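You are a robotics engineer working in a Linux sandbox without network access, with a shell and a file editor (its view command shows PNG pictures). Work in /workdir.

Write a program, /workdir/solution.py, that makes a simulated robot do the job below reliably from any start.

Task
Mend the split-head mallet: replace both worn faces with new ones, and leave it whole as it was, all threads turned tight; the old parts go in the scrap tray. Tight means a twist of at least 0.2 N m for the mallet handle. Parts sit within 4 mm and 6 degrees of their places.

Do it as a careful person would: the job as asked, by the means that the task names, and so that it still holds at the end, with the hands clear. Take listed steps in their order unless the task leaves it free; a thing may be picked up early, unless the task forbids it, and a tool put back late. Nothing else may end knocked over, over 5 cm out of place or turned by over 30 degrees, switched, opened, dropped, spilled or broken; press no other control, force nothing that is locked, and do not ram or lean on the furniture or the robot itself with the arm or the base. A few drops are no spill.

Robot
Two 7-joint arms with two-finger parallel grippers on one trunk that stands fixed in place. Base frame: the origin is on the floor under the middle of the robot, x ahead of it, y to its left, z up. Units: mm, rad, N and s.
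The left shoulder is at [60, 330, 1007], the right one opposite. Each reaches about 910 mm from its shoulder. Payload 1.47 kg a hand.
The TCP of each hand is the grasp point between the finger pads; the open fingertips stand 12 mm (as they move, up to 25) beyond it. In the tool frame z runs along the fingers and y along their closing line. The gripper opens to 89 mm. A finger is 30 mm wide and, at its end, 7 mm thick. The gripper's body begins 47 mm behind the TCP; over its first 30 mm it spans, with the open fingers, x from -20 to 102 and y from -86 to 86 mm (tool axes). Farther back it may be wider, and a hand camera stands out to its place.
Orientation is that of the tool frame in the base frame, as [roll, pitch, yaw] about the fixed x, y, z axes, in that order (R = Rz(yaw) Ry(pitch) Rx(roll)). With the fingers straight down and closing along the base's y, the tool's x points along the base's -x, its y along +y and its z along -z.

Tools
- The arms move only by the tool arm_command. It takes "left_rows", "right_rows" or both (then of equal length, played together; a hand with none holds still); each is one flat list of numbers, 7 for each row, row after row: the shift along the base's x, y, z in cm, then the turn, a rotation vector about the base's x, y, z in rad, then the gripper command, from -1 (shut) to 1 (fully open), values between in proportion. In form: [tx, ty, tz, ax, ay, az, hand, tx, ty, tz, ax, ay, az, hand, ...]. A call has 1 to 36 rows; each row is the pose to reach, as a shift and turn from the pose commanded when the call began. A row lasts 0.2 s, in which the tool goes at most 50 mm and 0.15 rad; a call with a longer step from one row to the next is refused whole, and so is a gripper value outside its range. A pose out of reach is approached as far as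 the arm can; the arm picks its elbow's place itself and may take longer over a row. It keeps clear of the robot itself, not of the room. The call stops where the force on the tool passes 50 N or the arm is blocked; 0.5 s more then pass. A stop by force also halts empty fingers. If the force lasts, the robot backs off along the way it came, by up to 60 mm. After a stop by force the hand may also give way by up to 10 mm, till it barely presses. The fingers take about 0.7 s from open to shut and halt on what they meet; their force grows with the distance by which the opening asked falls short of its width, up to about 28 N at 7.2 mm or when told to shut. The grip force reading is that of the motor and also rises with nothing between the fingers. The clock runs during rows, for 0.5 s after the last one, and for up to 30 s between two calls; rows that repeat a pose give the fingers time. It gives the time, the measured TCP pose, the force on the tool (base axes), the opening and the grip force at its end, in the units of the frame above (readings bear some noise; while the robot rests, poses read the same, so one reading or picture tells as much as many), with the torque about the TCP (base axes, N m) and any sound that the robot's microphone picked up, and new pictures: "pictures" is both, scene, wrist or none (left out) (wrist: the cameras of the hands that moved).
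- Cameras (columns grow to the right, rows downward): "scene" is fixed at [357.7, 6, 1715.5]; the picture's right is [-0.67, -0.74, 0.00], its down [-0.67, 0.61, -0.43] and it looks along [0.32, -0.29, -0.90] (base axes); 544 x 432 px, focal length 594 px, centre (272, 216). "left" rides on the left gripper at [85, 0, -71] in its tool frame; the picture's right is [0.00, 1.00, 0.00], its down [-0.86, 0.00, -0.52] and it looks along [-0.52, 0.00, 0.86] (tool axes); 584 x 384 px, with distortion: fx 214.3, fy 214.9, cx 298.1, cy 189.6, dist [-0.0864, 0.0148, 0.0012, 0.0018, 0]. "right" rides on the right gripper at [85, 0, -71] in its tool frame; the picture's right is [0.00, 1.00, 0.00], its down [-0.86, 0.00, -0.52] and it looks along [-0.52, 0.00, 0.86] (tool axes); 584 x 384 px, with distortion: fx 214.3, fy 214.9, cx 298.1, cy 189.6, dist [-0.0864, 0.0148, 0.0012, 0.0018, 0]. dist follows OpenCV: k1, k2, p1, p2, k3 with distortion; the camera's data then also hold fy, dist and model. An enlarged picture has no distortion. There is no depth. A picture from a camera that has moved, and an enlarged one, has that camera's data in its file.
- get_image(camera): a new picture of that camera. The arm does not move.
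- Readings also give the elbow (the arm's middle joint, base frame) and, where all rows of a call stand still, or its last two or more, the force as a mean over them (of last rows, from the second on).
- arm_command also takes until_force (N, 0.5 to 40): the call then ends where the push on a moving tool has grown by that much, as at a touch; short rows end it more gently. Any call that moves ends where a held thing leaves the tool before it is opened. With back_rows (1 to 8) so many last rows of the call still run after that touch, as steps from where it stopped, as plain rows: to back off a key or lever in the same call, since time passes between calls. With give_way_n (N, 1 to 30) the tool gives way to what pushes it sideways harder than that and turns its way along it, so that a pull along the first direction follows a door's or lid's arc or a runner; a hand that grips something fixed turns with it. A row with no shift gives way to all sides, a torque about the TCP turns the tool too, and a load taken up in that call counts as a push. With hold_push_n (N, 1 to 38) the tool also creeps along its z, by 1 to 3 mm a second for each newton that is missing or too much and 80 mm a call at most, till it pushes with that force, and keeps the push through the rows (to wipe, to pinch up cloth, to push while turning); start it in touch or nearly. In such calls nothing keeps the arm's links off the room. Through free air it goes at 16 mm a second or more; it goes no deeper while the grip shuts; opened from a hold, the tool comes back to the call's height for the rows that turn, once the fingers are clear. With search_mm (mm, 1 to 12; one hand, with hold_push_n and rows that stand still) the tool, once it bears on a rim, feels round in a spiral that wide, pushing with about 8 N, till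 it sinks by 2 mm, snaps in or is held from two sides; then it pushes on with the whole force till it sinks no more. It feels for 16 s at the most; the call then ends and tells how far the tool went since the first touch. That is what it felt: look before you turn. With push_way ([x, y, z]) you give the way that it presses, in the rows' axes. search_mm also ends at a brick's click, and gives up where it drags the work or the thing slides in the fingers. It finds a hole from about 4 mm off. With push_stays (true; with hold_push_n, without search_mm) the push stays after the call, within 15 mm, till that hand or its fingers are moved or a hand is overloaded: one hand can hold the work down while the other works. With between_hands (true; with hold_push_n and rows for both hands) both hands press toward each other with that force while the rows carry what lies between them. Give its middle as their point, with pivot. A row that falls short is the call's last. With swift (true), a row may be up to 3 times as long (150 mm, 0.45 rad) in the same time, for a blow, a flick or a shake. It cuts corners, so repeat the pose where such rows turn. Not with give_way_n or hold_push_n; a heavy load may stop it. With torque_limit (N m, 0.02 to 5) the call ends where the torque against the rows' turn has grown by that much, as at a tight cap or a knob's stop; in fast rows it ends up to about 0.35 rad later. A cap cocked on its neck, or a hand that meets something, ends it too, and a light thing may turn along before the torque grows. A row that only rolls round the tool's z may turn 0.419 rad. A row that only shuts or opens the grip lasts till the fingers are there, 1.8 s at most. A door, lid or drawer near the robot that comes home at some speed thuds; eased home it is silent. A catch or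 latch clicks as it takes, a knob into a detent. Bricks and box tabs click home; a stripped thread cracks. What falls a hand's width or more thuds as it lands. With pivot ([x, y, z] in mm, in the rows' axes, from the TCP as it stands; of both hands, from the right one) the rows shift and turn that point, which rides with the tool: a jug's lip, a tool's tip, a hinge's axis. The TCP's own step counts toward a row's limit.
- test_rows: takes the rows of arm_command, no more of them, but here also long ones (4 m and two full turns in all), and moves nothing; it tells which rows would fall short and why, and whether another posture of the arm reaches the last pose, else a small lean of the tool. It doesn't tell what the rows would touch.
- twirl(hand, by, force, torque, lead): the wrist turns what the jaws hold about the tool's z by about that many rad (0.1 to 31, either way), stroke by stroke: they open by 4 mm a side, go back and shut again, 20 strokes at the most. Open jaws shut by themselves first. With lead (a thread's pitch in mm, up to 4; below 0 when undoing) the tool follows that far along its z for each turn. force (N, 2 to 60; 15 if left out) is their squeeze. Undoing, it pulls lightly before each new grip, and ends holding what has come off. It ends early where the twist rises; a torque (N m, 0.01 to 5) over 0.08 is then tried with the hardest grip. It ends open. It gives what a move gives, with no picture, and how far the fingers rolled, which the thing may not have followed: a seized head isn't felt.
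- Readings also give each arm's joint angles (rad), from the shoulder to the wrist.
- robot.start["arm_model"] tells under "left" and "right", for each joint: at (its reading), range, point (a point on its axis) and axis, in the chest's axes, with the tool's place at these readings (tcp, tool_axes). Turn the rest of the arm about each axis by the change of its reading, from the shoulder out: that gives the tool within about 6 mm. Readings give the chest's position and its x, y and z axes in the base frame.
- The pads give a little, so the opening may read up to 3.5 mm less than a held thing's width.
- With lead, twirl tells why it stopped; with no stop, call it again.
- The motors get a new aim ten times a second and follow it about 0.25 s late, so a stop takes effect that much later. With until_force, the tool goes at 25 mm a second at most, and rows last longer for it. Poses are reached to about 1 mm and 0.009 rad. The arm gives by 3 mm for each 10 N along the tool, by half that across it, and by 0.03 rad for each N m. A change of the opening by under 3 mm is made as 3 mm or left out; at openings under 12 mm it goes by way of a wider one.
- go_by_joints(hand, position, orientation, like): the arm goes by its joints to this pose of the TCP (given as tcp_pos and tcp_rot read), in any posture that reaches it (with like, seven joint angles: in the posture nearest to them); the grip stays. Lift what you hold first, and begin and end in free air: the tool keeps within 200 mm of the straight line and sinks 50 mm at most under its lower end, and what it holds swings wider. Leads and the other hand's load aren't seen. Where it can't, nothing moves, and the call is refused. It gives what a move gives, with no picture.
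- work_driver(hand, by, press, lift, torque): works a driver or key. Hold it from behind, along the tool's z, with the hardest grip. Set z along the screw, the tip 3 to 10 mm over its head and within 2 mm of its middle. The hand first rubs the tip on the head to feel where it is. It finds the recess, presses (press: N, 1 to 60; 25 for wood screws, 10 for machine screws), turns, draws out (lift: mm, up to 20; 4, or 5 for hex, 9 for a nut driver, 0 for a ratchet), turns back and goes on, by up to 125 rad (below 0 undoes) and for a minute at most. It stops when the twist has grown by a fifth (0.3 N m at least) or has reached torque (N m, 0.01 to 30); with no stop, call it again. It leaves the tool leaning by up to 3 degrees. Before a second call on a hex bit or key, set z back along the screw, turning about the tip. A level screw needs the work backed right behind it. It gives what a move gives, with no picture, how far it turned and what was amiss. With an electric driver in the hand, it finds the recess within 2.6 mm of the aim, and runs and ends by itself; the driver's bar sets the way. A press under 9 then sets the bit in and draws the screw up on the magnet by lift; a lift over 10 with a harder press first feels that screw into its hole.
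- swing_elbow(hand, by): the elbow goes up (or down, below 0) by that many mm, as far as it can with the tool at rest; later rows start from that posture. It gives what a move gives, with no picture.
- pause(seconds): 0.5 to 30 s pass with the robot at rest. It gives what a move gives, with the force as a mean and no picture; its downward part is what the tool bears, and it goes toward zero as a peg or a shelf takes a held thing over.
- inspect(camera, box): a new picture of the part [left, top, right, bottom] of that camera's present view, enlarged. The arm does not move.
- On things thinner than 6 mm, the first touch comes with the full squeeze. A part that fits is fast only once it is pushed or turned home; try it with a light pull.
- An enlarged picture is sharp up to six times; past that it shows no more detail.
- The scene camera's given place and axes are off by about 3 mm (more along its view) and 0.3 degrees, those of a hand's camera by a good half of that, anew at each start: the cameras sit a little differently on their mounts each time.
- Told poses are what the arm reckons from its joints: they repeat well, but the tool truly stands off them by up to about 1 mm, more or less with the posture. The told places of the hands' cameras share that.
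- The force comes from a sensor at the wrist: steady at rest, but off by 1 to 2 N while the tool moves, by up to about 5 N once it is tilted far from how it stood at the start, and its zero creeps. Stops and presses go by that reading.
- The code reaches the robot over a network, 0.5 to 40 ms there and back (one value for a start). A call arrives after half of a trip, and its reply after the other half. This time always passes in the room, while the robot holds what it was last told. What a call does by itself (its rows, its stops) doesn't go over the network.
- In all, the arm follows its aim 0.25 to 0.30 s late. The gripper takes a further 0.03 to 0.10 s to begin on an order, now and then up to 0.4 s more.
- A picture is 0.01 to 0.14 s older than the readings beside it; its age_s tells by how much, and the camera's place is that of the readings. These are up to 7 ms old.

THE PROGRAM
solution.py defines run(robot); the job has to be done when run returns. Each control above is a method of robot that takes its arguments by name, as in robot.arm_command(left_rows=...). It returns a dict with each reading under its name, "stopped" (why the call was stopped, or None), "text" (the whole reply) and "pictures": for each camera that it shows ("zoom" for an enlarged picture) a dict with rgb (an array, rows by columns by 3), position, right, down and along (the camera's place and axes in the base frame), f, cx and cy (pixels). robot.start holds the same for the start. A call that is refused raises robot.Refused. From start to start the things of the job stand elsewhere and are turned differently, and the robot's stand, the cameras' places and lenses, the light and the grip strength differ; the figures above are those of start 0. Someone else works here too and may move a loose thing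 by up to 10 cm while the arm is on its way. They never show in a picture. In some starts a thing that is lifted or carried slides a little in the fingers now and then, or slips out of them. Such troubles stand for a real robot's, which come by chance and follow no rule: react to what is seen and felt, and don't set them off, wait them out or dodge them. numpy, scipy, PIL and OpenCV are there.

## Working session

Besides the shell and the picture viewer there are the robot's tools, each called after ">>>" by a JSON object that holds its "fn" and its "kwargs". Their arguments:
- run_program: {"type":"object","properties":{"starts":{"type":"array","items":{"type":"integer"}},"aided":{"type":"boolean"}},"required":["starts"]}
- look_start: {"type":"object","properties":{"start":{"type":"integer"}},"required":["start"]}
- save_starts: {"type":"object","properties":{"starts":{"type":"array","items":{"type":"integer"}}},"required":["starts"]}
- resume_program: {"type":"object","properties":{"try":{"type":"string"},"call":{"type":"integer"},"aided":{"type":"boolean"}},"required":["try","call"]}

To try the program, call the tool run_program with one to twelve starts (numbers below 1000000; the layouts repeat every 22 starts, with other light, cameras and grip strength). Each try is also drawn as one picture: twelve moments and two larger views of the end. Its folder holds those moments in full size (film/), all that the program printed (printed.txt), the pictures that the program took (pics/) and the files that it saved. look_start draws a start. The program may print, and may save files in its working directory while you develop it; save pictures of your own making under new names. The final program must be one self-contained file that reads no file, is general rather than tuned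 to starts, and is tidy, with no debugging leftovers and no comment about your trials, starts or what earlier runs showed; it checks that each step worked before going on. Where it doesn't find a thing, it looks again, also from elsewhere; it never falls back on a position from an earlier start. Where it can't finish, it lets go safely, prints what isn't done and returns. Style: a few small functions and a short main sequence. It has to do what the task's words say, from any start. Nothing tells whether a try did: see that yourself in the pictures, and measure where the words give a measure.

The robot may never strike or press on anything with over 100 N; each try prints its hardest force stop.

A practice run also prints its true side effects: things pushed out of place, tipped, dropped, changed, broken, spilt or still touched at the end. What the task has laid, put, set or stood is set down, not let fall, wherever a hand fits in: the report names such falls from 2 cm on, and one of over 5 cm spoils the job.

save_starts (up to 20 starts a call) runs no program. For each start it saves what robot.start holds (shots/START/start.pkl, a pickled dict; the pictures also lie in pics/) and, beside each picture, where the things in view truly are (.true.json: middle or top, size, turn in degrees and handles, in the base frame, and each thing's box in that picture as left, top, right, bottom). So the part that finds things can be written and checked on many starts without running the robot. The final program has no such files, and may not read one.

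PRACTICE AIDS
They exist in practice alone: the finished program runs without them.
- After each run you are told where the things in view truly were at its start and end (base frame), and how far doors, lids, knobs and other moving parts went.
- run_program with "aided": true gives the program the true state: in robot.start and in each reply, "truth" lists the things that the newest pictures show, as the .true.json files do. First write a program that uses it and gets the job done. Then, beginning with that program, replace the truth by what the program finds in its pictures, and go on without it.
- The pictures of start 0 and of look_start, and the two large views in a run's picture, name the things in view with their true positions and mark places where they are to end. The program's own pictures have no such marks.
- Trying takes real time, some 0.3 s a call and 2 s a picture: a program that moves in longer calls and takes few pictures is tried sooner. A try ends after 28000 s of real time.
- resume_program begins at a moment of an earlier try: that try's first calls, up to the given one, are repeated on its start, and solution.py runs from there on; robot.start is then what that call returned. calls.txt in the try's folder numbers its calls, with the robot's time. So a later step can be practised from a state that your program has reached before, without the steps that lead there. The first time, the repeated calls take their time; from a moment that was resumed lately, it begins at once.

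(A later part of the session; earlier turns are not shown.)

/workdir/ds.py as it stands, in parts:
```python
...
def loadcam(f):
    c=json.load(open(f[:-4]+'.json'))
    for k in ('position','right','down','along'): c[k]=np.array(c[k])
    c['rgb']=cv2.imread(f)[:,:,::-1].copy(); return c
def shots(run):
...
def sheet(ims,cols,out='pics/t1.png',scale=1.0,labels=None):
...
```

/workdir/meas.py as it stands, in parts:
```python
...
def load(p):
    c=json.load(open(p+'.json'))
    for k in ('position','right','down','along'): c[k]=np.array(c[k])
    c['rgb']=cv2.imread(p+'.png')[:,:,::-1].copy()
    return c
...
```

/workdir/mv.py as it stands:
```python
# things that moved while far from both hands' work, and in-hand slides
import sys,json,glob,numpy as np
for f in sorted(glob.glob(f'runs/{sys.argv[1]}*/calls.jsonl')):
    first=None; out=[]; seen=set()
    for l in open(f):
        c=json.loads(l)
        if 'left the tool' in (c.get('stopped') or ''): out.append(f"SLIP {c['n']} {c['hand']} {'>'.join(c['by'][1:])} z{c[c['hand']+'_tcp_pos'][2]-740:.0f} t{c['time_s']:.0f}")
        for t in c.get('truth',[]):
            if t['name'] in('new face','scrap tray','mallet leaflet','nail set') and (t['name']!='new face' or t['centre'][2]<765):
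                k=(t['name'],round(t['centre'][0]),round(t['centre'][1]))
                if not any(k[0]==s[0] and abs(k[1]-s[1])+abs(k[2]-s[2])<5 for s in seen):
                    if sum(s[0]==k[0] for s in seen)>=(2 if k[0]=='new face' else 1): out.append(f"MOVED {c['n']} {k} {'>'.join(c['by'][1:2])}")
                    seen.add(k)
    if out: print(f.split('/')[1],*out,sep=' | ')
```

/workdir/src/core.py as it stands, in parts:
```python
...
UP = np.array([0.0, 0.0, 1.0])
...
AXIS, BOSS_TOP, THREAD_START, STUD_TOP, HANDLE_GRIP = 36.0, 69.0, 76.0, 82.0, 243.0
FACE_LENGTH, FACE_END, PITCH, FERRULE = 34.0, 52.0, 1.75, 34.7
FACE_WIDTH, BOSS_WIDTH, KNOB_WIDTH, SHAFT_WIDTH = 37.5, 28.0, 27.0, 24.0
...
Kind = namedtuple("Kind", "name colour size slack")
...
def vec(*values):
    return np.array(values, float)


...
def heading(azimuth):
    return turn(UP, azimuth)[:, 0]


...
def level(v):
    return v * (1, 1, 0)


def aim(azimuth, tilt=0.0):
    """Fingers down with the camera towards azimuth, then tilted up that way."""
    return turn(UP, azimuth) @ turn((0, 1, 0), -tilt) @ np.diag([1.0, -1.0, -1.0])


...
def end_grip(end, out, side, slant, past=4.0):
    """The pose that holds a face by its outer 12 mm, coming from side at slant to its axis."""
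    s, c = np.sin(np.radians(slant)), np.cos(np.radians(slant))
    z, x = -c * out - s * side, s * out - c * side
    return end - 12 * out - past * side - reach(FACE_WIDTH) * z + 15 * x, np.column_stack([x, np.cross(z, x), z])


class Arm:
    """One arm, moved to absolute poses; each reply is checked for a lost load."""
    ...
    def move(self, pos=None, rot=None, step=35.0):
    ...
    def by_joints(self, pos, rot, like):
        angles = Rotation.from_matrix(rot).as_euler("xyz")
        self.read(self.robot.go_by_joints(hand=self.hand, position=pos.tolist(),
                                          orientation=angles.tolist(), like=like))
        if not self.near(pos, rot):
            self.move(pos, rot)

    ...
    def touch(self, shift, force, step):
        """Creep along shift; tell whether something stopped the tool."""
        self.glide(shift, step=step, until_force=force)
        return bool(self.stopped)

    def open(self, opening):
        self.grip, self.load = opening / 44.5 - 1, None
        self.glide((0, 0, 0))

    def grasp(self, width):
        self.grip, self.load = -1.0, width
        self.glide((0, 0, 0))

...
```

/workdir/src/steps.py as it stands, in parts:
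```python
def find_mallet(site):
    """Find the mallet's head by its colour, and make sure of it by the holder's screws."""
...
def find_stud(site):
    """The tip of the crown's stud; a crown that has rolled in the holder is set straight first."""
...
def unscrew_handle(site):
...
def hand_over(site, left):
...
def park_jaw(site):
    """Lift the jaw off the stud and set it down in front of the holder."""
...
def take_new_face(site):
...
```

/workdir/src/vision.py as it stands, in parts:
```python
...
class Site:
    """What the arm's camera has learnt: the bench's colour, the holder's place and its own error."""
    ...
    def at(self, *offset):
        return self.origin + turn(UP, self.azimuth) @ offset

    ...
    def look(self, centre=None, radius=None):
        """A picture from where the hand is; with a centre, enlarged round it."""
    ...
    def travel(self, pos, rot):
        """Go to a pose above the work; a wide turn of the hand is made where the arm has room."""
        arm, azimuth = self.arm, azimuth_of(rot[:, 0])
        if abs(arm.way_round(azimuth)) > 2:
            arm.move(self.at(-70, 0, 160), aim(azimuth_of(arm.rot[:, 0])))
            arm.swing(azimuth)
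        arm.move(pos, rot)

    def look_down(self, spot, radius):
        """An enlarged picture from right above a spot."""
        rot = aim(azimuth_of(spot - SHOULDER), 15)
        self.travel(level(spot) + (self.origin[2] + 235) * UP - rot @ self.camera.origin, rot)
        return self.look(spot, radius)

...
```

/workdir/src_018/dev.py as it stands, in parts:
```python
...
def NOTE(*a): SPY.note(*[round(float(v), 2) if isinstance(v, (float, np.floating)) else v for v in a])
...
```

>>> {"fn": "run_program", "kwargs": {"starts": [72,74,75,76,81,82,64,63,73,70,62,80], "aided": true}}

```text
start 72: the program ran to its end; ended at 543 s after 213 calls; force stops 0; side effects: none; picture: runs/021_start72/film.png
truly, at the start (base frame, mm): new face middle [840.0, -441.0, 757.0], turned 21.0 degrees; new face middle [595.0, -314.0, 757.0], turned 12.0 degrees; mallet jaw middle [705.0, -130.0, 793.0], turned -90.0 degrees; mallet handle middle [705.0, -130.0, 917.0], turned -90.0 degrees; worn face middle [705.0, -95.0, 776.0], turned -177.0 degrees; worn face middle [705.0, -165.0, 776.0], turned -165.0 degrees; scrap top [620.0, 31.0, 744.0], turned 76.0 degrees; scrap tray middle [620.0, 31.0, 753.0], turned 76.0 degrees
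truly, at the end (base frame, mm): new face middle [705.0, -166.0, 775.0], turned 0.0 degrees; new face middle [705.0, -95.0, 775.0], turned 0.0 degrees; mallet jaw middle [705.0, -130.0, 792.0], turned -90.0 degrees; mallet handle middle [705.0, -130.0, 916.0], turned -58.0 degrees; worn face middle [610.0, 0.0, 763.0], turned -12.0 degrees; worn face middle [623.0, 48.0, 763.0], turned -13.0 degrees; scrap top [620.0, 31.0, 744.0], turned 76.0 degrees; mallet crown middle [705.0, -130.0, 787.0], turned -90.0 degrees; mallet leaflet middle [824.0, -63.0, 890.0], turned -88.0 degrees; scrap tray middle [620.0, 31.0, 753.0], turned 76.0 degrees; nail set middle [684.0, 216.0, 756.0], turned -90.0 degrees; green curved claw hammer middle [690.0, 314.0, 751.0], turned -90.0 degrees; yellow tack hammer middle [678.0, 448.0, 748.0], turned -90.0 degrees; hammer peg middle [622.0, 561.0, 782.0], turned -90.0 degrees; hammer peg middle [664.0, 561.0, 782.0], turned -90.0 degrees; hammer peg middle [706.0, 561.0, 782.0], turned -90.0 degrees

start 74: the program ran to its end; ended at 555 s after 213 calls; force stops 0; side effects: none; picture: runs/021_start74/film.png
truly, at the start (base frame, mm): new face middle [819.0, -444.0, 757.0], turned 74.0 degrees; new face middle [635.0, -255.0, 757.0], turned 111.0 degrees; mallet jaw middle [705.0, -130.0, 793.0], turned -90.0 degrees; mallet handle middle [705.0, -130.0, 917.0], turned -90.0 degrees; worn face middle [705.0, -95.0, 776.0], turned -177.0 degrees; worn face middle [705.0, -165.0, 776.0], turned -165.0 degrees; scrap top [635.0, 68.0, 744.0], turned -110.0 degrees
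truly, at the end (base frame, mm): new face middle [704.0, -166.0, 776.0], turned -1.0 degrees; new face middle [706.0, -95.0, 775.0], turned 179.0 degrees; mallet jaw middle [705.0, -130.0, 792.0], turned -91.0 degrees; mallet handle middle [705.0, -130.0, 916.0], turned -9.0 degrees; worn face middle [625.0, 39.0, 763.0], turned -18.0 degrees; worn face middle [641.0, 86.0, 763.0], turned -20.0 degrees; scrap top [635.0, 68.0, 744.0], turned -110.0 degrees; mallet crown middle [705.0, -130.0, 787.0], turned -91.0 degrees; mallet leaflet middle [845.0, -160.0, 890.0], turned -90.0 degrees; nail set middle [684.0, 216.0, 756.0], turned -90.0 degrees; scrap tray middle [635.0, 68.0, 753.0], turned -110.0 degrees; green curved claw hammer middle [690.0, 314.0, 751.0], turned -90.0 degrees; yellow tack hammer middle [678.0, 448.0, 748.0], turned -90.0 degrees; hammer peg middle [622.0, 561.0, 782.0], turned -90.0 degrees; hammer peg middle [664.0, 561.0, 782.0], turned -90.0 degrees; hammer peg middle [706.0, 561.0, 782.0], turned -90.0 degrees

start 75: the program ran to its end; ended at 293 s after 121 calls; force stops 0; side effects: sm handle is still touched; picture: runs/021_start75/film.png
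truly, at the start (base frame, mm): new face middle [725.0, -551.0, 757.0], turned -36.0 degrees; new face middle [675.0, -412.0, 757.0], turned -24.0 degrees; mallet jaw middle [705.0, -230.0, 793.0], turned -90.0 degrees; mallet handle middle [705.0, -230.0, 917.0], turned -90.0 degrees; worn face middle [705.0, -195.0, 776.0], turned -177.0 degrees; worn face middle [705.0, -265.0, 776.0], turned -165.0 degrees; scrap top [628.0, -18.0, 744.0], turned -116.0 degrees
truly, at the end (base frame, mm): new face middle [725.0, -551.0, 757.0], turned -36.0 degrees; new face middle [660.0, -376.0, 757.0], turned -33.0 degrees; mallet jaw middle [581.0, -230.0, 760.0], turned -89.0 degrees; mallet handle middle [588.0, 206.0, 936.0], turned -16.0 degrees; worn face middle [619.0, -42.0, 763.0], turned 156.0 degrees; worn face middle [634.0, -2.0, 763.0], turned -25.0 degrees; scrap top [628.0, -18.0, 744.0], turned -116.0 degrees; nail set middle [684.0, 116.0, 756.0], turned -90.0 degrees; green curved claw hammer middle [690.0, 214.0, 751.0], turned -90.0 degrees; yellow tack hammer middle [678.0, 348.0, 748.0], turned -90.0 degrees; scrap tray middle [628.0, -18.0, 753.0], turned -116.0 degrees; mallet crown middle [704.0, -230.0, 787.0], turned -90.0 degrees; hammer peg middle [622.0, 461.0, 782.0], turned -90.0 degrees; hammer peg middle [664.0, 461.0, 782.0], turned -90.0 degrees; mallet leaflet middle [846.0, -230.0, 890.0], turned -90.0 degrees; hammer peg middle [706.0, 461.0, 782.0], turned -90.0 degrees
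FAILED the right hand does not hold its part

start 76: the program ran to its end; ended at 235 s after 66 calls; force stops 0; side effects: sm handle is still touched; picture: runs/021_start76/film.png
truly, at the start (base frame, mm): new face middle [714.0, -282.0, 757.0], turned 149.0 degrees; new face middle [831.0, -386.0, 757.0], turned -103.0 degrees; mallet jaw middle [705.0, -130.0, 793.0], turned -90.0 degrees; mallet handle middle [705.0, -130.0, 917.0], turned -90.0 degrees; worn face middle [705.0, -95.0, 776.0], turned -177.0 degrees; worn face middle [705.0, -165.0, 776.0], turned -165.0 degrees; scrap top [670.0, 94.0, 744.0], turned -92.0 degrees
truly, at the end (base frame, mm): new face middle [714.0, -282.0, 757.0], turned 149.0 degrees; mallet jaw middle [582.0, -130.0, 760.0], turned -89.0 degrees; mallet handle middle [590.0, 306.0, 937.0], turned -76.0 degrees; worn face middle [697.0, -21.0, 759.0], turned 2.0 degrees; worn face middle [706.0, -166.0, 776.0], turned 1.0 degrees; scrap top [670.0, 94.0, 744.0], turned -92.0 degrees; mallet crown middle [705.0, -130.0, 787.0], turned -89.0 degrees; mallet leaflet middle [840.0, -120.0, 890.0], turned -88.0 degrees; scrap tray middle [670.0, 94.0, 753.0], turned -92.0 degrees; nail set middle [684.0, 216.0, 756.0], turned -90.0 degrees; green curved claw hammer middle [690.0, 314.0, 751.0], turned -90.0 degrees; yellow tack hammer middle [678.0, 448.0, 748.0], turned -90.0 degrees; hammer peg middle [622.0, 561.0, 782.0], turned -90.0 degrees; hammer peg middle [664.0, 561.0, 782.0], turned -90.0 degrees; hammer peg middle [706.0, 561.0, 782.0], turned -90.0 degrees; hammer peg middle [748.0, 561.0, 782.0], turned -90.0 degrees
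FAILED the right hand does not hold its part

start 81: the program ran to its end; ended at 565 s after 213 calls; force stops 0; side effects: none; picture: runs/021_start81/film.png
truly, at the start (base frame, mm): new face middle [803.0, -429.0, 757.0], turned 45.0 degrees; new face middle [663.0, -405.0, 757.0], turned -19.0 degrees; mallet jaw middle [705.0, -130.0, 793.0], turned -90.0 degrees; mallet handle middle [705.0, -130.0, 917.0], turned -90.0 degrees; worn face middle [705.0, -95.0, 776.0], turned -177.0 degrees; worn face middle [705.0, -165.0, 776.0], turned -165.0 degrees; scrap top [608.0, 60.0, 744.0], turned -90.0 degrees; scrap tray middle [608.0, 60.0, 753.0], turned -90.0 degrees
truly, at the end (base frame, mm): new face middle [706.0, -165.0, 775.0], turned 2.0 degrees; new face middle [704.0, -94.0, 775.0], turned 2.0 degrees; mallet jaw middle [705.0, -130.0, 792.0], turned -88.0 degrees; mallet handle middle [704.0, -130.0, 916.0], turned -55.0 degrees; worn face middle [611.0, 26.0, 763.0], turned 0.0 degrees; worn face middle [610.0, 75.0, 763.0], turned 1.0 degrees; scrap top [608.0, 60.0, 744.0], turned -90.0 degrees; mallet crown middle [705.0, -130.0, 787.0], turned -89.0 degrees; mallet leaflet middle [843.0, -173.0, 890.0], turned -90.0 degrees; nail set middle [684.0, 216.0, 756.0], turned -90.0 degrees; scrap tray middle [608.0, 60.0, 753.0], turned -90.0 degrees; green curved claw hammer middle [690.0, 314.0, 751.0], turned -90.0 degrees; yellow tack hammer middle [678.0, 448.0, 748.0], turned -90.0 degrees; hammer peg middle [622.0, 561.0, 782.0], turned -90.0 degrees; hammer peg middle [664.0, 561.0, 782.0], turned -90.0 degrees; hammer peg middle [706.0, 561.0, 782.0], turned -90.0 degrees

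start 82: the program ran to its end; ended at 567 s after 213 calls; force stops 0; side effects: none; picture: runs/021_start82/film.png
truly, at the start (base frame, mm): new face middle [835.0, -383.0, 757.0], turned 126.0 degrees; new face middle [759.0, -368.0, 757.0], turned -4.0 degrees; mallet jaw middle [705.0, -130.0, 793.0], turned -90.0 degrees; mallet handle middle [705.0, -130.0, 917.0], turned -90.0 degrees; worn face middle [705.0, -95.0, 776.0], turned -177.0 degrees; worn face middle [705.0, -165.0, 776.0], turned -165.0 degrees; scrap top [660.0, 47.0, 744.0], turned -11.0 degrees
truly, at the end (base frame, mm): new face middle [718.0, -246.0, 757.0], turned 1.0 degrees; new face middle [705.0, -94.0, 775.0], turned 1.0 degrees; mallet jaw middle [705.0, -130.0, 792.0], turned -90.0 degrees; mallet handle middle [705.0, -130.0, 916.0], turned -90.0 degrees; worn face middle [631.0, 59.0, 763.0], turned -102.0 degrees; worn face middle [678.0, 42.0, 763.0], turned 77.0 degrees; scrap top [660.0, 47.0, 744.0], turned -11.0 degrees; mallet crown middle [705.0, -130.0, 787.0], turned -90.0 degrees; mallet leaflet middle [848.0, -122.0, 890.0], turned -90.0 degrees; nail set middle [684.0, 216.0, 756.0], turned -90.0 degrees; scrap tray middle [660.0, 47.0, 753.0], turned -11.0 degrees; green curved claw hammer middle [690.0, 314.0, 751.0], turned -90.0 degrees; yellow tack hammer middle [678.0, 448.0, 748.0], turned -90.0 degrees; hammer peg middle [622.0, 561.0, 782.0], turned -90.0 degrees; hammer peg middle [664.0, 561.0, 782.0], turned -90.0 degrees; hammer peg middle [706.0, 561.0, 782.0], turned -90.0 degrees

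start 64: the program ran to its end; ended at 229 s after 66 calls; force stops 0; side effects: sm handle is still touched; picture: runs/021_start64/film.png
truly, at the start (base frame, mm): new face middle [642.0, -210.0, 757.0], turned 51.0 degrees; new face middle [732.0, -286.0, 757.0], turned 45.0 degrees; mallet jaw middle [705.0, -130.0, 793.0], turned -90.0 degrees; mallet handle middle [705.0, -130.0, 917.0], turned -90.0 degrees; worn face middle [705.0, -95.0, 776.0], turned -177.0 degrees; worn face middle [705.0, -165.0, 776.0], turned -165.0 degrees; scrap top [700.0, 57.0, 744.0], turned -88.0 degrees
truly, at the end (base frame, mm): new face middle [642.0, -210.0, 757.0], turned 51.0 degrees; new face middle [732.0, -286.0, 757.0], turned 45.0 degrees; mallet jaw middle [583.0, -129.0, 760.0], turned -89.0 degrees; mallet handle middle [591.0, 310.0, 936.0], turned -14.0 degrees; worn face middle [703.0, 39.0, 764.0], turned -88.0 degrees; worn face middle [706.0, -165.0, 776.0], turned -178.0 degrees; scrap top [700.0, 57.0, 744.0], turned -88.0 degrees; scrap tray middle [700.0, 57.0, 753.0], turned -88.0 degrees; mallet leaflet middle [838.0, -45.0, 890.0], turned -92.0 degrees; mallet crown middle [705.0, -130.0, 787.0], turned -90.0 degrees; nail set middle [684.0, 216.0, 756.0], turned -90.0 degrees; green curved claw hammer middle [690.0, 314.0, 751.0], turned -90.0 degrees; yellow tack hammer middle [678.0, 448.0, 748.0], turned -90.0 degrees; hammer peg middle [622.0, 561.0, 782.0], turned -90.0 degrees; hammer peg middle [664.0, 561.0, 782.0], turned -90.0 degrees; hammer peg middle [706.0, 561.0, 782.0], turned -90.0 degrees
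FAILED the right hand does not hold its part

start 63: the program ran to its end; ended at 565 s after 221 calls; force stops 0; side effects: none; picture: runs/021_start63/film.png
truly, at the start (base frame, mm): new face middle [717.0, -343.0, 757.0], turned -141.0 degrees; new face middle [622.0, -268.0, 757.0], turned 177.0 degrees; mallet jaw middle [705.0, -180.0, 793.0], turned -90.0 degrees; mallet handle middle [705.0, -180.0, 917.0], turned -90.0 degrees; worn face middle [705.0, -145.0, 776.0], turned -177.0 degrees; worn face middle [705.0, -215.0, 776.0], turned -165.0 degrees; scrap top [648.0, -8.0, 744.0], turned -125.0 degrees
truly, at the end (base frame, mm): new face middle [705.0, -215.0, 775.0], turned 180.0 degrees; new face middle [705.0, -144.0, 775.0], turned 180.0 degrees; mallet jaw middle [705.0, -180.0, 792.0], turned -90.0 degrees; mallet handle middle [705.0, -180.0, 916.0], turned -116.0 degrees; worn face middle [629.0, -36.0, 763.0], turned -35.0 degrees; worn face middle [659.0, 8.0, 763.0], turned -33.0 degrees; scrap top [648.0, -8.0, 744.0], turned -125.0 degrees; mallet crown middle [705.0, -180.0, 787.0], turned -90.0 degrees; mallet leaflet middle [825.0, -140.0, 890.0], turned -91.0 degrees; scrap tray middle [648.0, -8.0, 753.0], turned -125.0 degrees; nail set middle [684.0, 166.0, 756.0], turned -90.0 degrees; green curved claw hammer middle [690.0, 264.0, 751.0], turned -90.0 degrees; hammer peg middle [622.0, 511.0, 782.0], turned -90.0 degrees; yellow tack hammer middle [678.0, 398.0, 748.0], turned -90.0 degrees; hammer peg middle [664.0, 511.0, 782.0], turned -90.0 degrees; hammer peg middle [706.0, 511.0, 782.0], turned -90.0 degrees

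start 73: the program ran to its end; ended at 561 s after 213 calls; force stops 0; side effects: none; picture: runs/021_start73/film.png
truly, at the start (base frame, mm): new face middle [732.0, -486.0, 757.0], turned 169.0 degrees; new face middle [580.0, -334.0, 757.0], turned 67.0 degrees; mallet jaw middle [705.0, -230.0, 793.0], turned -90.0 degrees; mallet handle middle [705.0, -230.0, 917.0], turned -90.0 degrees; worn face middle [705.0, -195.0, 776.0], turned -177.0 degrees; worn face middle [705.0, -265.0, 776.0], turned -165.0 degrees; scrap top [642.0, -47.0, 744.0], turned -64.0 degrees
truly, at the end (base frame, mm): new face middle [705.0, -265.0, 775.0], turned 180.0 degrees; new face middle [705.0, -195.0, 775.0], turned 180.0 degrees; mallet jaw middle [705.0, -230.0, 792.0], turned -90.0 degrees; mallet handle middle [705.0, -230.0, 916.0], turned -47.0 degrees; worn face middle [658.0, -78.0, 763.0], turned 26.0 degrees; worn face middle [637.0, -36.0, 763.0], turned 27.0 degrees; scrap top [642.0, -47.0, 744.0], turned -64.0 degrees; mallet crown middle [705.0, -230.0, 787.0], turned -90.0 degrees; mallet leaflet middle [839.0, -255.0, 890.0], turned -89.0 degrees; scrap tray middle [642.0, -47.0, 753.0], turned -64.0 degrees; hammer peg middle [622.0, 461.0, 782.0], turned -90.0 degrees; nail set middle [684.0, 116.0, 756.0], turned -90.0 degrees; hammer peg middle [664.0, 461.0, 782.0], turned -90.0 degrees; green curved claw hammer middle [690.0, 214.0, 751.0], turned -90.0 degrees; yellow tack hammer middle [678.0, 348.0, 748.0], turned -90.0 degrees; hammer peg middle [622.0, 509.0, 782.0], turned -90.0 degrees

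start 70: the program ran to its end; ended at 551 s after 213 calls; force stops 0; side effects: none; picture: runs/021_start70/film.png
truly, at the start (base frame, mm): new face middle [617.0, -523.0, 757.0], turned 68.0 degrees; new face middle [734.0, -372.0, 757.0], turned -96.0 degrees; mallet jaw middle [705.0, -230.0, 793.0], turned -90.0 degrees; mallet handle middle [705.0, -230.0, 917.0], turned -90.0 degrees; worn face middle [705.0, -195.0, 776.0], turned -177.0 degrees; worn face middle [705.0, -265.0, 776.0], turned -165.0 degrees; scrap top [666.0, -30.0, 744.0], turned -65.0 degrees; mallet crown middle [705.0, -230.0, 787.0], turned -90.0 degrees
truly, at the end (base frame, mm): new face middle [706.0, -195.0, 775.0], turned 179.0 degrees; new face middle [704.0, -266.0, 776.0], turned 179.0 degrees; mallet jaw middle [705.0, -231.0, 793.0], turned -91.0 degrees; mallet handle middle [705.0, -230.0, 917.0], turned -2.0 degrees; worn face middle [681.0, -60.0, 763.0], turned 26.0 degrees; worn face middle [660.0, -17.0, 763.0], turned 25.0 degrees; scrap top [666.0, -30.0, 744.0], turned -65.0 degrees; mallet crown middle [705.0, -230.0, 787.0], turned -92.0 degrees; mallet leaflet middle [839.0, -147.0, 890.0], turned -89.0 degrees; hammer peg middle [622.0, 461.0, 782.0], turned -90.0 degrees; scrap tray middle [666.0, -30.0, 753.0], turned -65.0 degrees; nail set middle [684.0, 116.0, 756.0], turned -90.0 degrees; hammer peg middle [664.0, 461.0, 782.0], turned -90.0 degrees; green curved claw hammer middle [690.0, 214.0, 751.0], turned -90.0 degrees; yellow tack hammer middle [678.0, 348.0, 748.0], turned -90.0 degrees; hammer peg middle [622.0, 509.0, 782.0], turned -90.0 degrees

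start 62: the program ran to its end; ended at 347 s after 148 calls; force stops 0; side effects: sm handle is still touched; picture: runs/021_start62/film.png
truly, at the start (base frame, mm): new face middle [601.0, -361.0, 757.0], turned -149.0 degrees; new face middle [657.0, -227.0, 757.0], turned 148.0 degrees; mallet jaw middle [705.0, -130.0, 793.0], turned -90.0 degrees; mallet handle middle [705.0, -130.0, 917.0], turned -90.0 degrees; worn face middle [705.0, -95.0, 776.0], turned -177.0 degrees; worn face middle [705.0, -165.0, 776.0], turned -165.0 degrees; scrap top [632.0, 62.0, 744.0], turned -106.0 degrees; scrap tray middle [632.0, 62.0, 753.0], turned -106.0 degrees
truly, at the end (base frame, mm): new face middle [704.0, -95.0, 776.0], turned 0.0 degrees; new face middle [671.0, -219.0, 757.0], turned 145.0 degrees; mallet jaw middle [580.0, -131.0, 760.0], turned -88.0 degrees; mallet handle middle [588.0, 307.0, 933.0], turned -8.0 degrees; worn face middle [622.0, 32.0, 763.0], turned -15.0 degrees; worn face middle [636.0, 80.0, 763.0], turned -15.0 degrees; scrap top [632.0, 62.0, 744.0], turned -106.0 degrees; mallet crown middle [704.0, -130.0, 787.0], turned -90.0 degrees; nail set middle [684.0, 216.0, 756.0], turned -90.0 degrees; mallet leaflet middle [822.0, -100.0, 890.0], turned -90.0 degrees; green curved claw hammer middle [690.0, 314.0, 751.0], turned -90.0 degrees; yellow tack hammer middle [678.0, 448.0, 748.0], turned -90.0 degrees; hammer peg middle [622.0, 561.0, 782.0], turned -90.0 degrees; hammer peg middle [664.0, 561.0, 782.0], turned -90.0 degrees; scrap tray middle [632.0, 62.0, 753.0], turned -106.0 degrees; hammer peg middle [706.0, 561.0, 782.0], turned -90.0 degrees
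FAILED the right hand does not hold its part

start 80: the program ran to its end; ended at 539 s after 213 calls; force stops 0; side effects: none; picture: runs/021_start80/film.png
truly, at the start (base frame, mm): new face middle [723.0, -236.0, 757.0], turned 57.0 degrees; new face middle [735.0, -407.0, 757.0], turned 164.0 degrees; mallet jaw middle [705.0, -130.0, 793.0], turned -90.0 degrees; mallet handle middle [705.0, -130.0, 917.0], turned -90.0 degrees; worn face middle [705.0, -95.0, 776.0], turned -177.0 degrees; worn face middle [705.0, -165.0, 776.0], turned -165.0 degrees; scrap top [626.0, 18.0, 744.0], turned -97.0 degrees; scrap tray middle [626.0, 18.0, 753.0], turned -97.0 degrees
truly, at the end (base frame, mm): new face middle [706.0, -94.0, 775.0], turned 179.0 degrees; new face middle [705.0, -165.0, 775.0], turned -1.0 degrees; mallet jaw middle [705.0, -130.0, 792.0], turned -91.0 degrees; mallet handle middle [705.0, -130.0, 916.0], turned -43.0 degrees; worn face middle [624.0, -15.0, 763.0], turned -5.0 degrees; worn face middle [629.0, 36.0, 763.0], turned -6.0 degrees; scrap top [626.0, 18.0, 744.0], turned -97.0 degrees; mallet crown middle [705.0, -130.0, 787.0], turned -91.0 degrees; mallet leaflet middle [847.0, -131.0, 890.0], turned -90.0 degrees; scrap tray middle [626.0, 18.0, 753.0], turned -97.0 degrees; nail set middle [684.0, 216.0, 756.0], turned -90.0 degrees; green curved claw hammer middle [690.0, 314.0, 751.0], turned -90.0 degrees; yellow tack hammer middle [678.0, 448.0, 748.0], turned -90.0 degrees; hammer peg middle [622.0, 561.0, 782.0], turned -90.0 degrees; hammer peg middle [664.0, 561.0, 782.0], turned -90.0 degrees; hammer peg middle [706.0, 561.0, 782.0], turned -90.0 degrees
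```

```bash
cd /workdir && python mv.py 021; grep -h "# approach" runs/021*/log.txt | tr '\n' ';'; echo; grep "# seat\|# jaw down\|# nut\|# tight\|# length" runs/021_start82/log.txt runs/021_start63/log.txt| cut -c1-120; grep -n "new face" runs/021_start82/log.txt | cut -c1-170
```

```text
021_start62 | SLIP 145 right take_new_face>move>glide z146 t347 | MOVED 145 ('new face', 671, -219) take_new_face
021_start64 | SLIP 63 right scrap_face>tray_below>look_down>travel>move>glide z144 t229
021_start75 | SLIP 118 right take_new_face>by_joints z230 t293 | MOVED 118 ('new face', 660, -376) take_new_face
021_start76 | SLIP 63 right scrap_face>move>glide z102 t235
021_start82 | MOVED 175 ('new face', 718, -246) fit_jaw
# approach -365.04 -178.04 775.42 12 15.0;# approach -365.04 -178.04 775.41 12 15.0;# approach -369.95 -167.95 778.61 18 14.4;# approach -364.96 -168.96 778.61 12 15.0;# approach -364.98 -126.98 797.9 12 15.0;# approach -364.97 -126.97 797.89 12 15.0;# approach -364.91 -141.91 781.99 12 15.0;# approach -364.91 -141.91 781.98 -10 12.8;# approach -365.04 -238.04 797.89 12 15.0;# approach -365.04 -238.04 797.88 12 15.0;# approach -365.02 -244.02 801.15 12 15.0;# approach -365.02 -244.02 801.15 -12 10.72;# approach -364.98 -210.98 800.0 12 15.0;# approach -365.0 -211.0 800.43 12 15.0;# approach -365.01 -211.01 800.42 12 15.0;# approach -364.98 -255.98 798.55 12 15.0;# approach -364.98 -255.98 798.55 -8 7.38;# approach -365.05 -202.05 803.11 12 15.0;# approach -365.06 -202.06 803.1 18 14.4;
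runs/021_start82/log.txt:# seat [ 0.07 -1.59  1.71]
runs/021_start82/log.txt:# seated 0.77 1.0
runs/021_start82/log.txt:# seat [0.2  1.78 9.76]
runs/021_start82/log.txt:# seated 0.24 0.97
runs/021_start82/log.txt:# jaw down [-0.35 -0.07  7.92]
runs/021_start82/log.txt:# length 177.65
runs/021_start82/log.txt:# nut at 76.39
runs/021_start82/log.txt:# tight 16.23 70.09 
runs/021_start82/log.txt:# tight 6.84 68.49 the twist at the wrist rose to the torque asked for
runs/021_start63/log.txt:# seat [ 0.5  -0.65 -0.18]
runs/021_start63/log.txt:# seated 0.77 0.96
runs/021_start63/log.txt:# seat [-0.24 -0.98 -0.11]
runs/021_start63/log.txt:# seated 0.7 1.0
runs/021_start63/log.txt:# jaw down [-0.26  0.09 -0.57]
runs/021_start63/log.txt:# length 172.72
runs/021_start63/log.txt:# nut at 82.27
runs/021_start63/log.txt:# nut at 76.63
runs/021_start63/log.txt:# tight 16.41 70.63 
runs/021_start63/log.txt:# tight 5.5 67.93 the twist at the wrist rose to the torque asked for
4:4 get_image r run>find_mallet>look new face[835, -383, 757]/126/0 new face[759, -368, 757]/-4/0 jaw[705, -130, 793]/-90/0 handle[705, -130, 917]/-90/0 worn face[705, -9
144:129 inspect r find_stud>look_down>look new face[705, -95, 776]/0/90
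180:158 inspect r find_stud>look_down>look new face[706, -179, 775]/3/108 handle[589, 308, 933]/-16/10
206:179 inspect r find_stud>look_down>look new face[718, -246, 757]/1/180 new face[706, -94, 776]/0/90 jaw[706, -130, 792]/-89/1
248:213 get_image r run>look new face[705, -94, 775]/1/90 jaw[705, -130, 792]/-90/1 handle[705, -130, 916]/-90/0
```

```bash
cd /workdir && sed -n 150,182p runs/021_start82/log.txt | sed 's/run>//; s/, /,/g' | grep -v ">rest" | cut -c1-150; python - <<'E'
from ds import *
r='021_start82'
S=[s for s in shots(r) if 130<s['n']<160]
print([(s['n'],s['by'][-22:]) for s in S])
sheet([loadcam(s['file'])['rgb'] for s in S],2,scale=0.8,labels=[s['n'] for s in S])
E
```

```text
# faces [ 833.9  -380.79  770.76]
# approach -365.06 -202.06 803.1 18 14.4
133 334s r take_new_face>open [614.2,-310.1,1006.7] az0 F [-0.6,0.3,0.1] o 54.4 q [0.0,-0.0,-0.0,2.1,-0.0,0.6,0.1] 
134 337s r take_new_face>by_joints [609.1,-369.5,952.7] az14 F [-0.8,0.0,0.1] o 54.4 q [-0.0,0.0,-0.1,2.4,2.3,0.5,-2.5] 
135 339s r take_new_face>by_joints [813.5,-386.3,913.0] az14 F [-0.6,-0.4,-0.1] o 54.4 q [0.4,0.8,-0.7,1.6,2.2,0.7,-2.0] 
137 inspect r take_new_face>look
# face [ 835.2  -382.14  770.76] 0.83
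138 341s r take_new_face>open [813.4,-385.8,912.5] az14 F [-0.8,0.1,0.2] o 48.3 q [0.4,0.8,-0.7,1.6,2.2,0.7,-2.0] 
139 343s r take_new_face>move [823.5,-384.4,827.9] az14 F [-0.8,-0.1,0.6] o 48.3 q [0.4,1.0,-0.7,1.5,2.4,0.7,-2.1] 
141 inspect r take_new_face>look
# face [ 835.35 -382.12  770.76] 0.81
142 345s r take_new_face>open [823.1,-384.5,827.5] az14 F [-0.7,0.0,0.4] o 48.3 q [0.4,1.0,-0.7,1.5,2.4,0.7,-2.1] 
143 346s r take_new_face>move [823.9,-384.9,782.4] az14 F [-1.0,0.0,0.2] o 48.3 q [0.4,1.1,-0.6,1.5,2.5,0.7,-2.2] 
144 348s r take_new_face>grasp [823.8,-385.1,782.1] az14 F [-1.1,-0.1,0.2] o 37.7 q [0.4,1.1,-0.6,1.5,2.5,0.7,-2.2] 
145 350s r take_new_face>move [823.6,-384.5,882.1] az14 F [-1.0,0.1,-0.6] o 37.7 q [0.4,0.9,-0.7,1.6,2.3,0.7,-2.0] 
146 352s r take_new_face>move [608.4,-369.5,951.8] az14 F [-0.8,-0.2,-0.2] o 37.7 q [0.7,0.0,-0.8,2.4,2.3,0.5,-2.5] 
147 356s r take_new_face>by_joints [609.3,-260.0,936.8] az0 F [-0.5,-0.3,-0.2] o 37.7 q [0.1,0.2,-0.0,2.0,-0.0,0.8,0.1] 
148 359s r seat_face>move [702.3,-200.6,873.7] az-85 F [-0.6,0.6,-0.5] o 37.7 q [0.1,0.6,-0.0,1.6,0.6,0.8,1.2] 
149 361s r seat_face>move [702.1,-200.7,794.4] az-85 F [-0.6,0.3,-0.4] o 37.7 q [0.1,0.7,0.0,1.6,0.7,0.7,1.1] 
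150 365s r seat_face>touch [702.0,-191.8,793.9] az-85 F [-0.3,-0.5,-0.4] o 37.7 q [0.1,0.7,0.0,1.6,0.7,0.7,1.1] ose now lies on the row's line,as far 
151 366s r seat_face>move [702.0,-191.8,793.9] az-85 F [-0.5,-0.3,-0.3] o 37.7 q [0.1,0.7,0.0,1.6,0.7,0.7,1.1] 
152 367s r seat_face>touch [702.0,-191.9,793.8] az-85 F [-0.5,-0.4,0.0] o 37.7 q [0.1,0.7,0.0,1.6,0.7,0.7,1.1] ose now lies on the row's line,as far a
# seat [0.2  1.78 9.76]
153 368s r seat_face>open [702.0,-191.9,793.7] az-85 F [-0.5,0.0,-0.1] o 47.3 q [0.1,0.7,0.0,1.6,0.7,0.7,1.1] 
154 370s r seat_face>move [701.5,-202.4,883.9] az-85 F [-0.7,0.6,0.1] o 47.3 q [0.1,0.6,-0.0,1.6,0.6,0.8,1.2] 
155 372s r seat_face>move [664.5,-130.5,897.5] az-90 F [-0.4,0.1,0.2] o 47.3 q [0.5,0.6,-0.2,1.4,0.1,1.2,1.8] 
156 375s r seat_face>find_stud>look_down>travel>move [643.3,-148.8,880.5] az17 F [-0.6,0.1,0.2] o 47.3 q [0.2,0.4,0.1,1.9,-0.1,0.6,0.0] 
158 inspect r find_stud>look_down>look new face[706,-179,775]/3/108 handle[589,308,933]/-16/10
# stud [ 0.35 -0.27  0.  ] 0.89 drift [ 0.07 -0.1   0.  ] M [ 704.11 -129.9   736.78] 0.08
# seated 0.24 0.97
[(132, 'ake_new_face>find>look'), (137, 'run>take_new_face>look'), (141, 'run>take_new_face>look'), (158, 'nd_stud>look_down>look')]
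```

View /workdir/pics/t1.png

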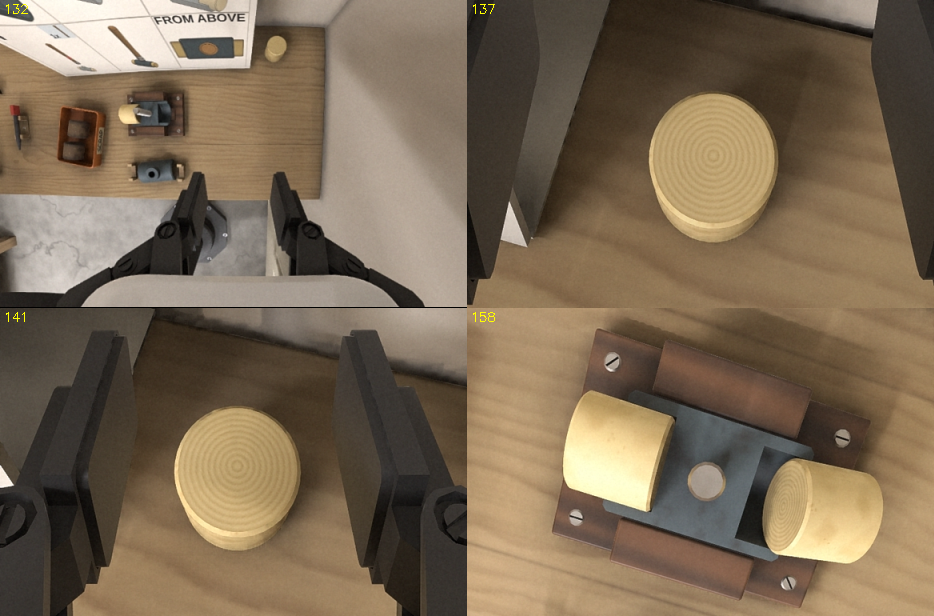

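```bash
cd /workdir && for r in runs/018* runs/021*; do echo -n "$(basename $r | cut -c10-) "; grep -h "# stud" $r/log.txt | sed -n '1p;$p' | sed 's/.*M \[//' | awk '{printf "%s ", $3}' | tr -d ']'; grep -h "^# seat \|^# park\|^# jaw down" $r/log.txt | awk '{printf "%s:%s ", $2,$NF}' | tr -d ']'; echo; done; python - <<'E'
from ds import *
ims=[];lab=[]
for r in ('018_start44','018_start55','021_start62','021_start64','021_start75','021_start76'):
    S=shots(r)[-3:]
    for s in S:
        if s['hand']=='right' and 'right' in s['file']: ims.append(loadcam(s['file'])['rgb']); lab.append(r)
    print(r,[(t['name'],t.get('centre'),t.get('tilt')) for t in S[-1]['truth'] if 'face' in t['name']])
sheet(ims,3,scale=0.8,labels=lab)
E
```

```text
44 738.41 738.41 
46 739.07 739.17 park:-32.54 seat:1.66 seat:-0.35 jaw:-0.28 
49 738.76 738.76 park:-31.94 
51 739.09 739.2 park:-33.96 seat:-0.01 seat:1.03 jaw:-0.67 
52 738.59 738.2 park:-33.16 seat:0.76 seat:0.37 jaw:-1.01 
54 737.81 737.76 park:-32.68 seat:0.78 
55 740.42 740.42 park:-32.99 
57 738.74 738.81 park:-33.51 seat:0.98 seat:0.12 jaw:-0.42 
59 
60 737.63 737.91 park: seat:0.59 seat:0.44 jaw:-1.38 
62 738.91 739.08 park:-33.38 seat:1.23 
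63 739.6 739.58 park:-32.78 seat:-0.18 seat:-0.11 jaw:-0.57 
64 739.3 739.3 park:-33.37 
70 739.14 739.17 park:-32.41 seat:1.11 seat:1.54 jaw:-0.53 
72 739.51 739.46 park:-32.98 seat:1.91 seat: jaw: 
73 738.39 738.25 park:-33.76 seat:0.88 seat:0.75 jaw:-0.43 
74 739.28 739.31 park:-32.85 seat:0.33 seat:-0.15 jaw:-0.24 
75 739. 738.97 park:-33.37 
76 739.32 739.32 park: 
80 739.1 738.84 park:-32.97 seat:0.71 seat:1.23 jaw:2.32 
81 738.73 738.79 park: seat:0.02 seat:1.09 jaw:-0.25 
82 736.96 736.75 park:-32.13 seat:1.71 seat:9.76 jaw:7.92 
018_start44 [('new face', [646.0, -349.0, 757.0], 0), ('new face', [729.0, -348.0, 757.0], 0), ('worn face', [704.0, -195.0, 776.0], 90), ('worn face', [706.0, -266.0, 776.0], 90)]
018_start55 [('new face', [622.0, -314.0, 757.0], 0), ('new face', [705.0, -342.0, 757.0], 0), ('worn face', [704.0, -143.0, 783.0], 124), ('worn face', [706.0, -216.0, 776.0], 90)]
021_start62 [('new face', [704.0, -95.0, 776.0], 90), ('new face', [671.0, -219.0, 757.0], 0), ('worn face', [622.0, 32.0, 763.0], 90), ('worn face', [636.0, 80.0, 763.0], 90)]
021_start64 [('new face', [642.0, -210.0, 757.0], 0), ('new face', [732.0, -286.0, 757.0], 0), ('worn face', [699.0, 37.0, 766.0], 100), ('worn face', [706.0, -165.0, 776.0], 90)]
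021_start75 [('new face', [725.0, -551.0, 757.0], 0), ('new face', [660.0, -376.0, 757.0], 0), ('worn face', [619.0, -42.0, 763.0], 90), ('worn face', [634.0, -2.0, 763.0], 90)]
021_start76 [('new face', [714.0, -282.0, 757.0], 0), ('worn face', [697.0, -21.0, 759.0], 90), ('worn face', [706.0, -166.0, 776.0], 90)]
```

View /workdir/pics/t1.png

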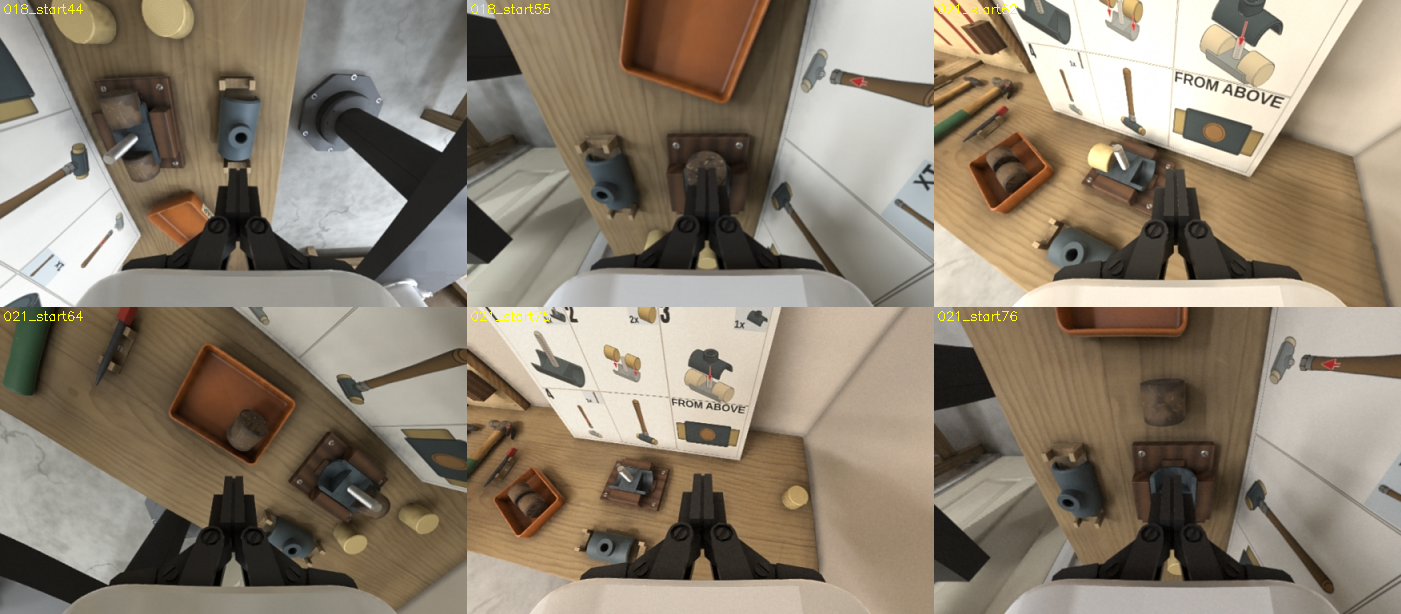

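```bash
cd /workdir && python - <<'E'
import pickle,glob,json
LAY=pickle.load(open('pics/lay.pkl','rb'))
for f in sorted(glob.glob('runs/0[12]*/calls.jsonl')):
    s=int(f.split('start')[1].split('/')[0])
    for l in open(f):
        c=json.loads(l); F=[t['centre'] for t in c.get('truth',[]) if t['name']=='new face']
        if F:
            for p in F:
                if min(abs(p[0]-q[0])+abs(p[1]-q[1]) for q in LAY[s%22][1])>4: print(f,c['n'],p)
            break
E
cat > src/x2.py <<'E'


def lay(site, spot, rot):
    arm = site.arm
    site.travel(level(spot) + (site.origin[2] + 110) * UP, rot)
    arm.move(level(spot) + (site.origin[2] + 50) * UP)
    arm.touch(-35 * UP, 3, 1.5)
    z = arm.pos[2]
    arm.open(56)
    arm.move(arm.goal + 80 * UP)
    return z


def run(robot):
    right, left = Arm(robot, "right"), Arm(robot, "left")
    site = Site(right); arm = right
    left.by_joints(vec(520, 250, 1000), aim(-30, 75), [0.3, 0.4, 0, 1.9, 0, -0.5, 0])
    find_mallet(site)
    rng = np.random.default_rng(int(site.origin[0] * 1000))
    unscrew_handle(site)
    hand_over(site, left)
    park_jaw(site)
    for side, spot, az in ((1, site.at(-60, 85, 0), 0), (-1, site.at(-66, -45, 0), -20)):
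        out = heading(site.azimuth + 90 * side)
        pos, rot = end_grip(site.at(0, side * FACE_END, AXIS), out, UP, 90, past=7)
        site.travel(pos + 95 * UP, rot)
        arm.open(50)
        arm.move(pos, step=15)
        arm.grasp(FACE_WIDTH)
        arm.move(pos + 2 * out + 45 * UP, step=12)
        if side == -1 and rng.random() < 0.5:
            arm.move(arm.goal + rng.normal(0, 6, 3)); arm.open(56); arm.move(arm.goal + 50 * UP)
        else:
            lay(site, spot, aim(90 * side + rng.uniform(-20, 20)))
        find_stud(site)
        for y in (100, -90):
            site.travel(site.at(-90, y, 270), aim(0, 25)); site.look()
    site.look_down(site.at(-60, 100, 19), 45)
    site.look_down(site.at(-66, -60, 19), 45)
    take_new_face(site)
    view = site.look()
    WOOD = Kind('', lambda light, red, yellow: (np.hypot(red, yellow) < 0.06), None, None)
    F = [t['centre'] for t in robot.truth if t['name'] == 'new face' and t['centre'][2] < 765]
    spot = max((site.at(x, y, 0) for x in (-120, -20) for y in (-130, -200)), key=lambda p: min([np.linalg.norm(level(p - f)) for f in F] + [120]))
    lay(site, spot, aim(rng.uniform(-30, 30), 25))
    for k in range(4):
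        site.travel(site.at(-90, -180, 270), aim(0, 25)); site.look()
        t = min((t for t in robot.truth if t['name'] == 'new face'), key=lambda t: np.linalg.norm(level(spot - t['centre'])))
        c = vec(*t['centre'])
        site.look_down(c, 45)
        if k == 3: break
        az = (t['yaw'] + 180) % 180 - 90
        site.travel(c + 90 * UP, aim(az)); arm.move(c + 14 * UP, step=15); arm.grasp(None); NOTE('w', arm.opening); arm.move(c + 60 * UP)
        lay(site, spot, aim(az - 55 if az > 0 else az + 55))
    for f in F:
        if f[1] > site.origin[1] - 210: site.look_down(vec(*f), 45)
E
cat src/core.py src/vision.py src/steps.py src/x2.py src/dev.py > solution.py
```

```text
runs/016_start58/calls.jsonl 1 [705.0, -95.0, 776.0]
runs/016_start58/calls.jsonl 1 [704.0, -166.0, 776.0]
```

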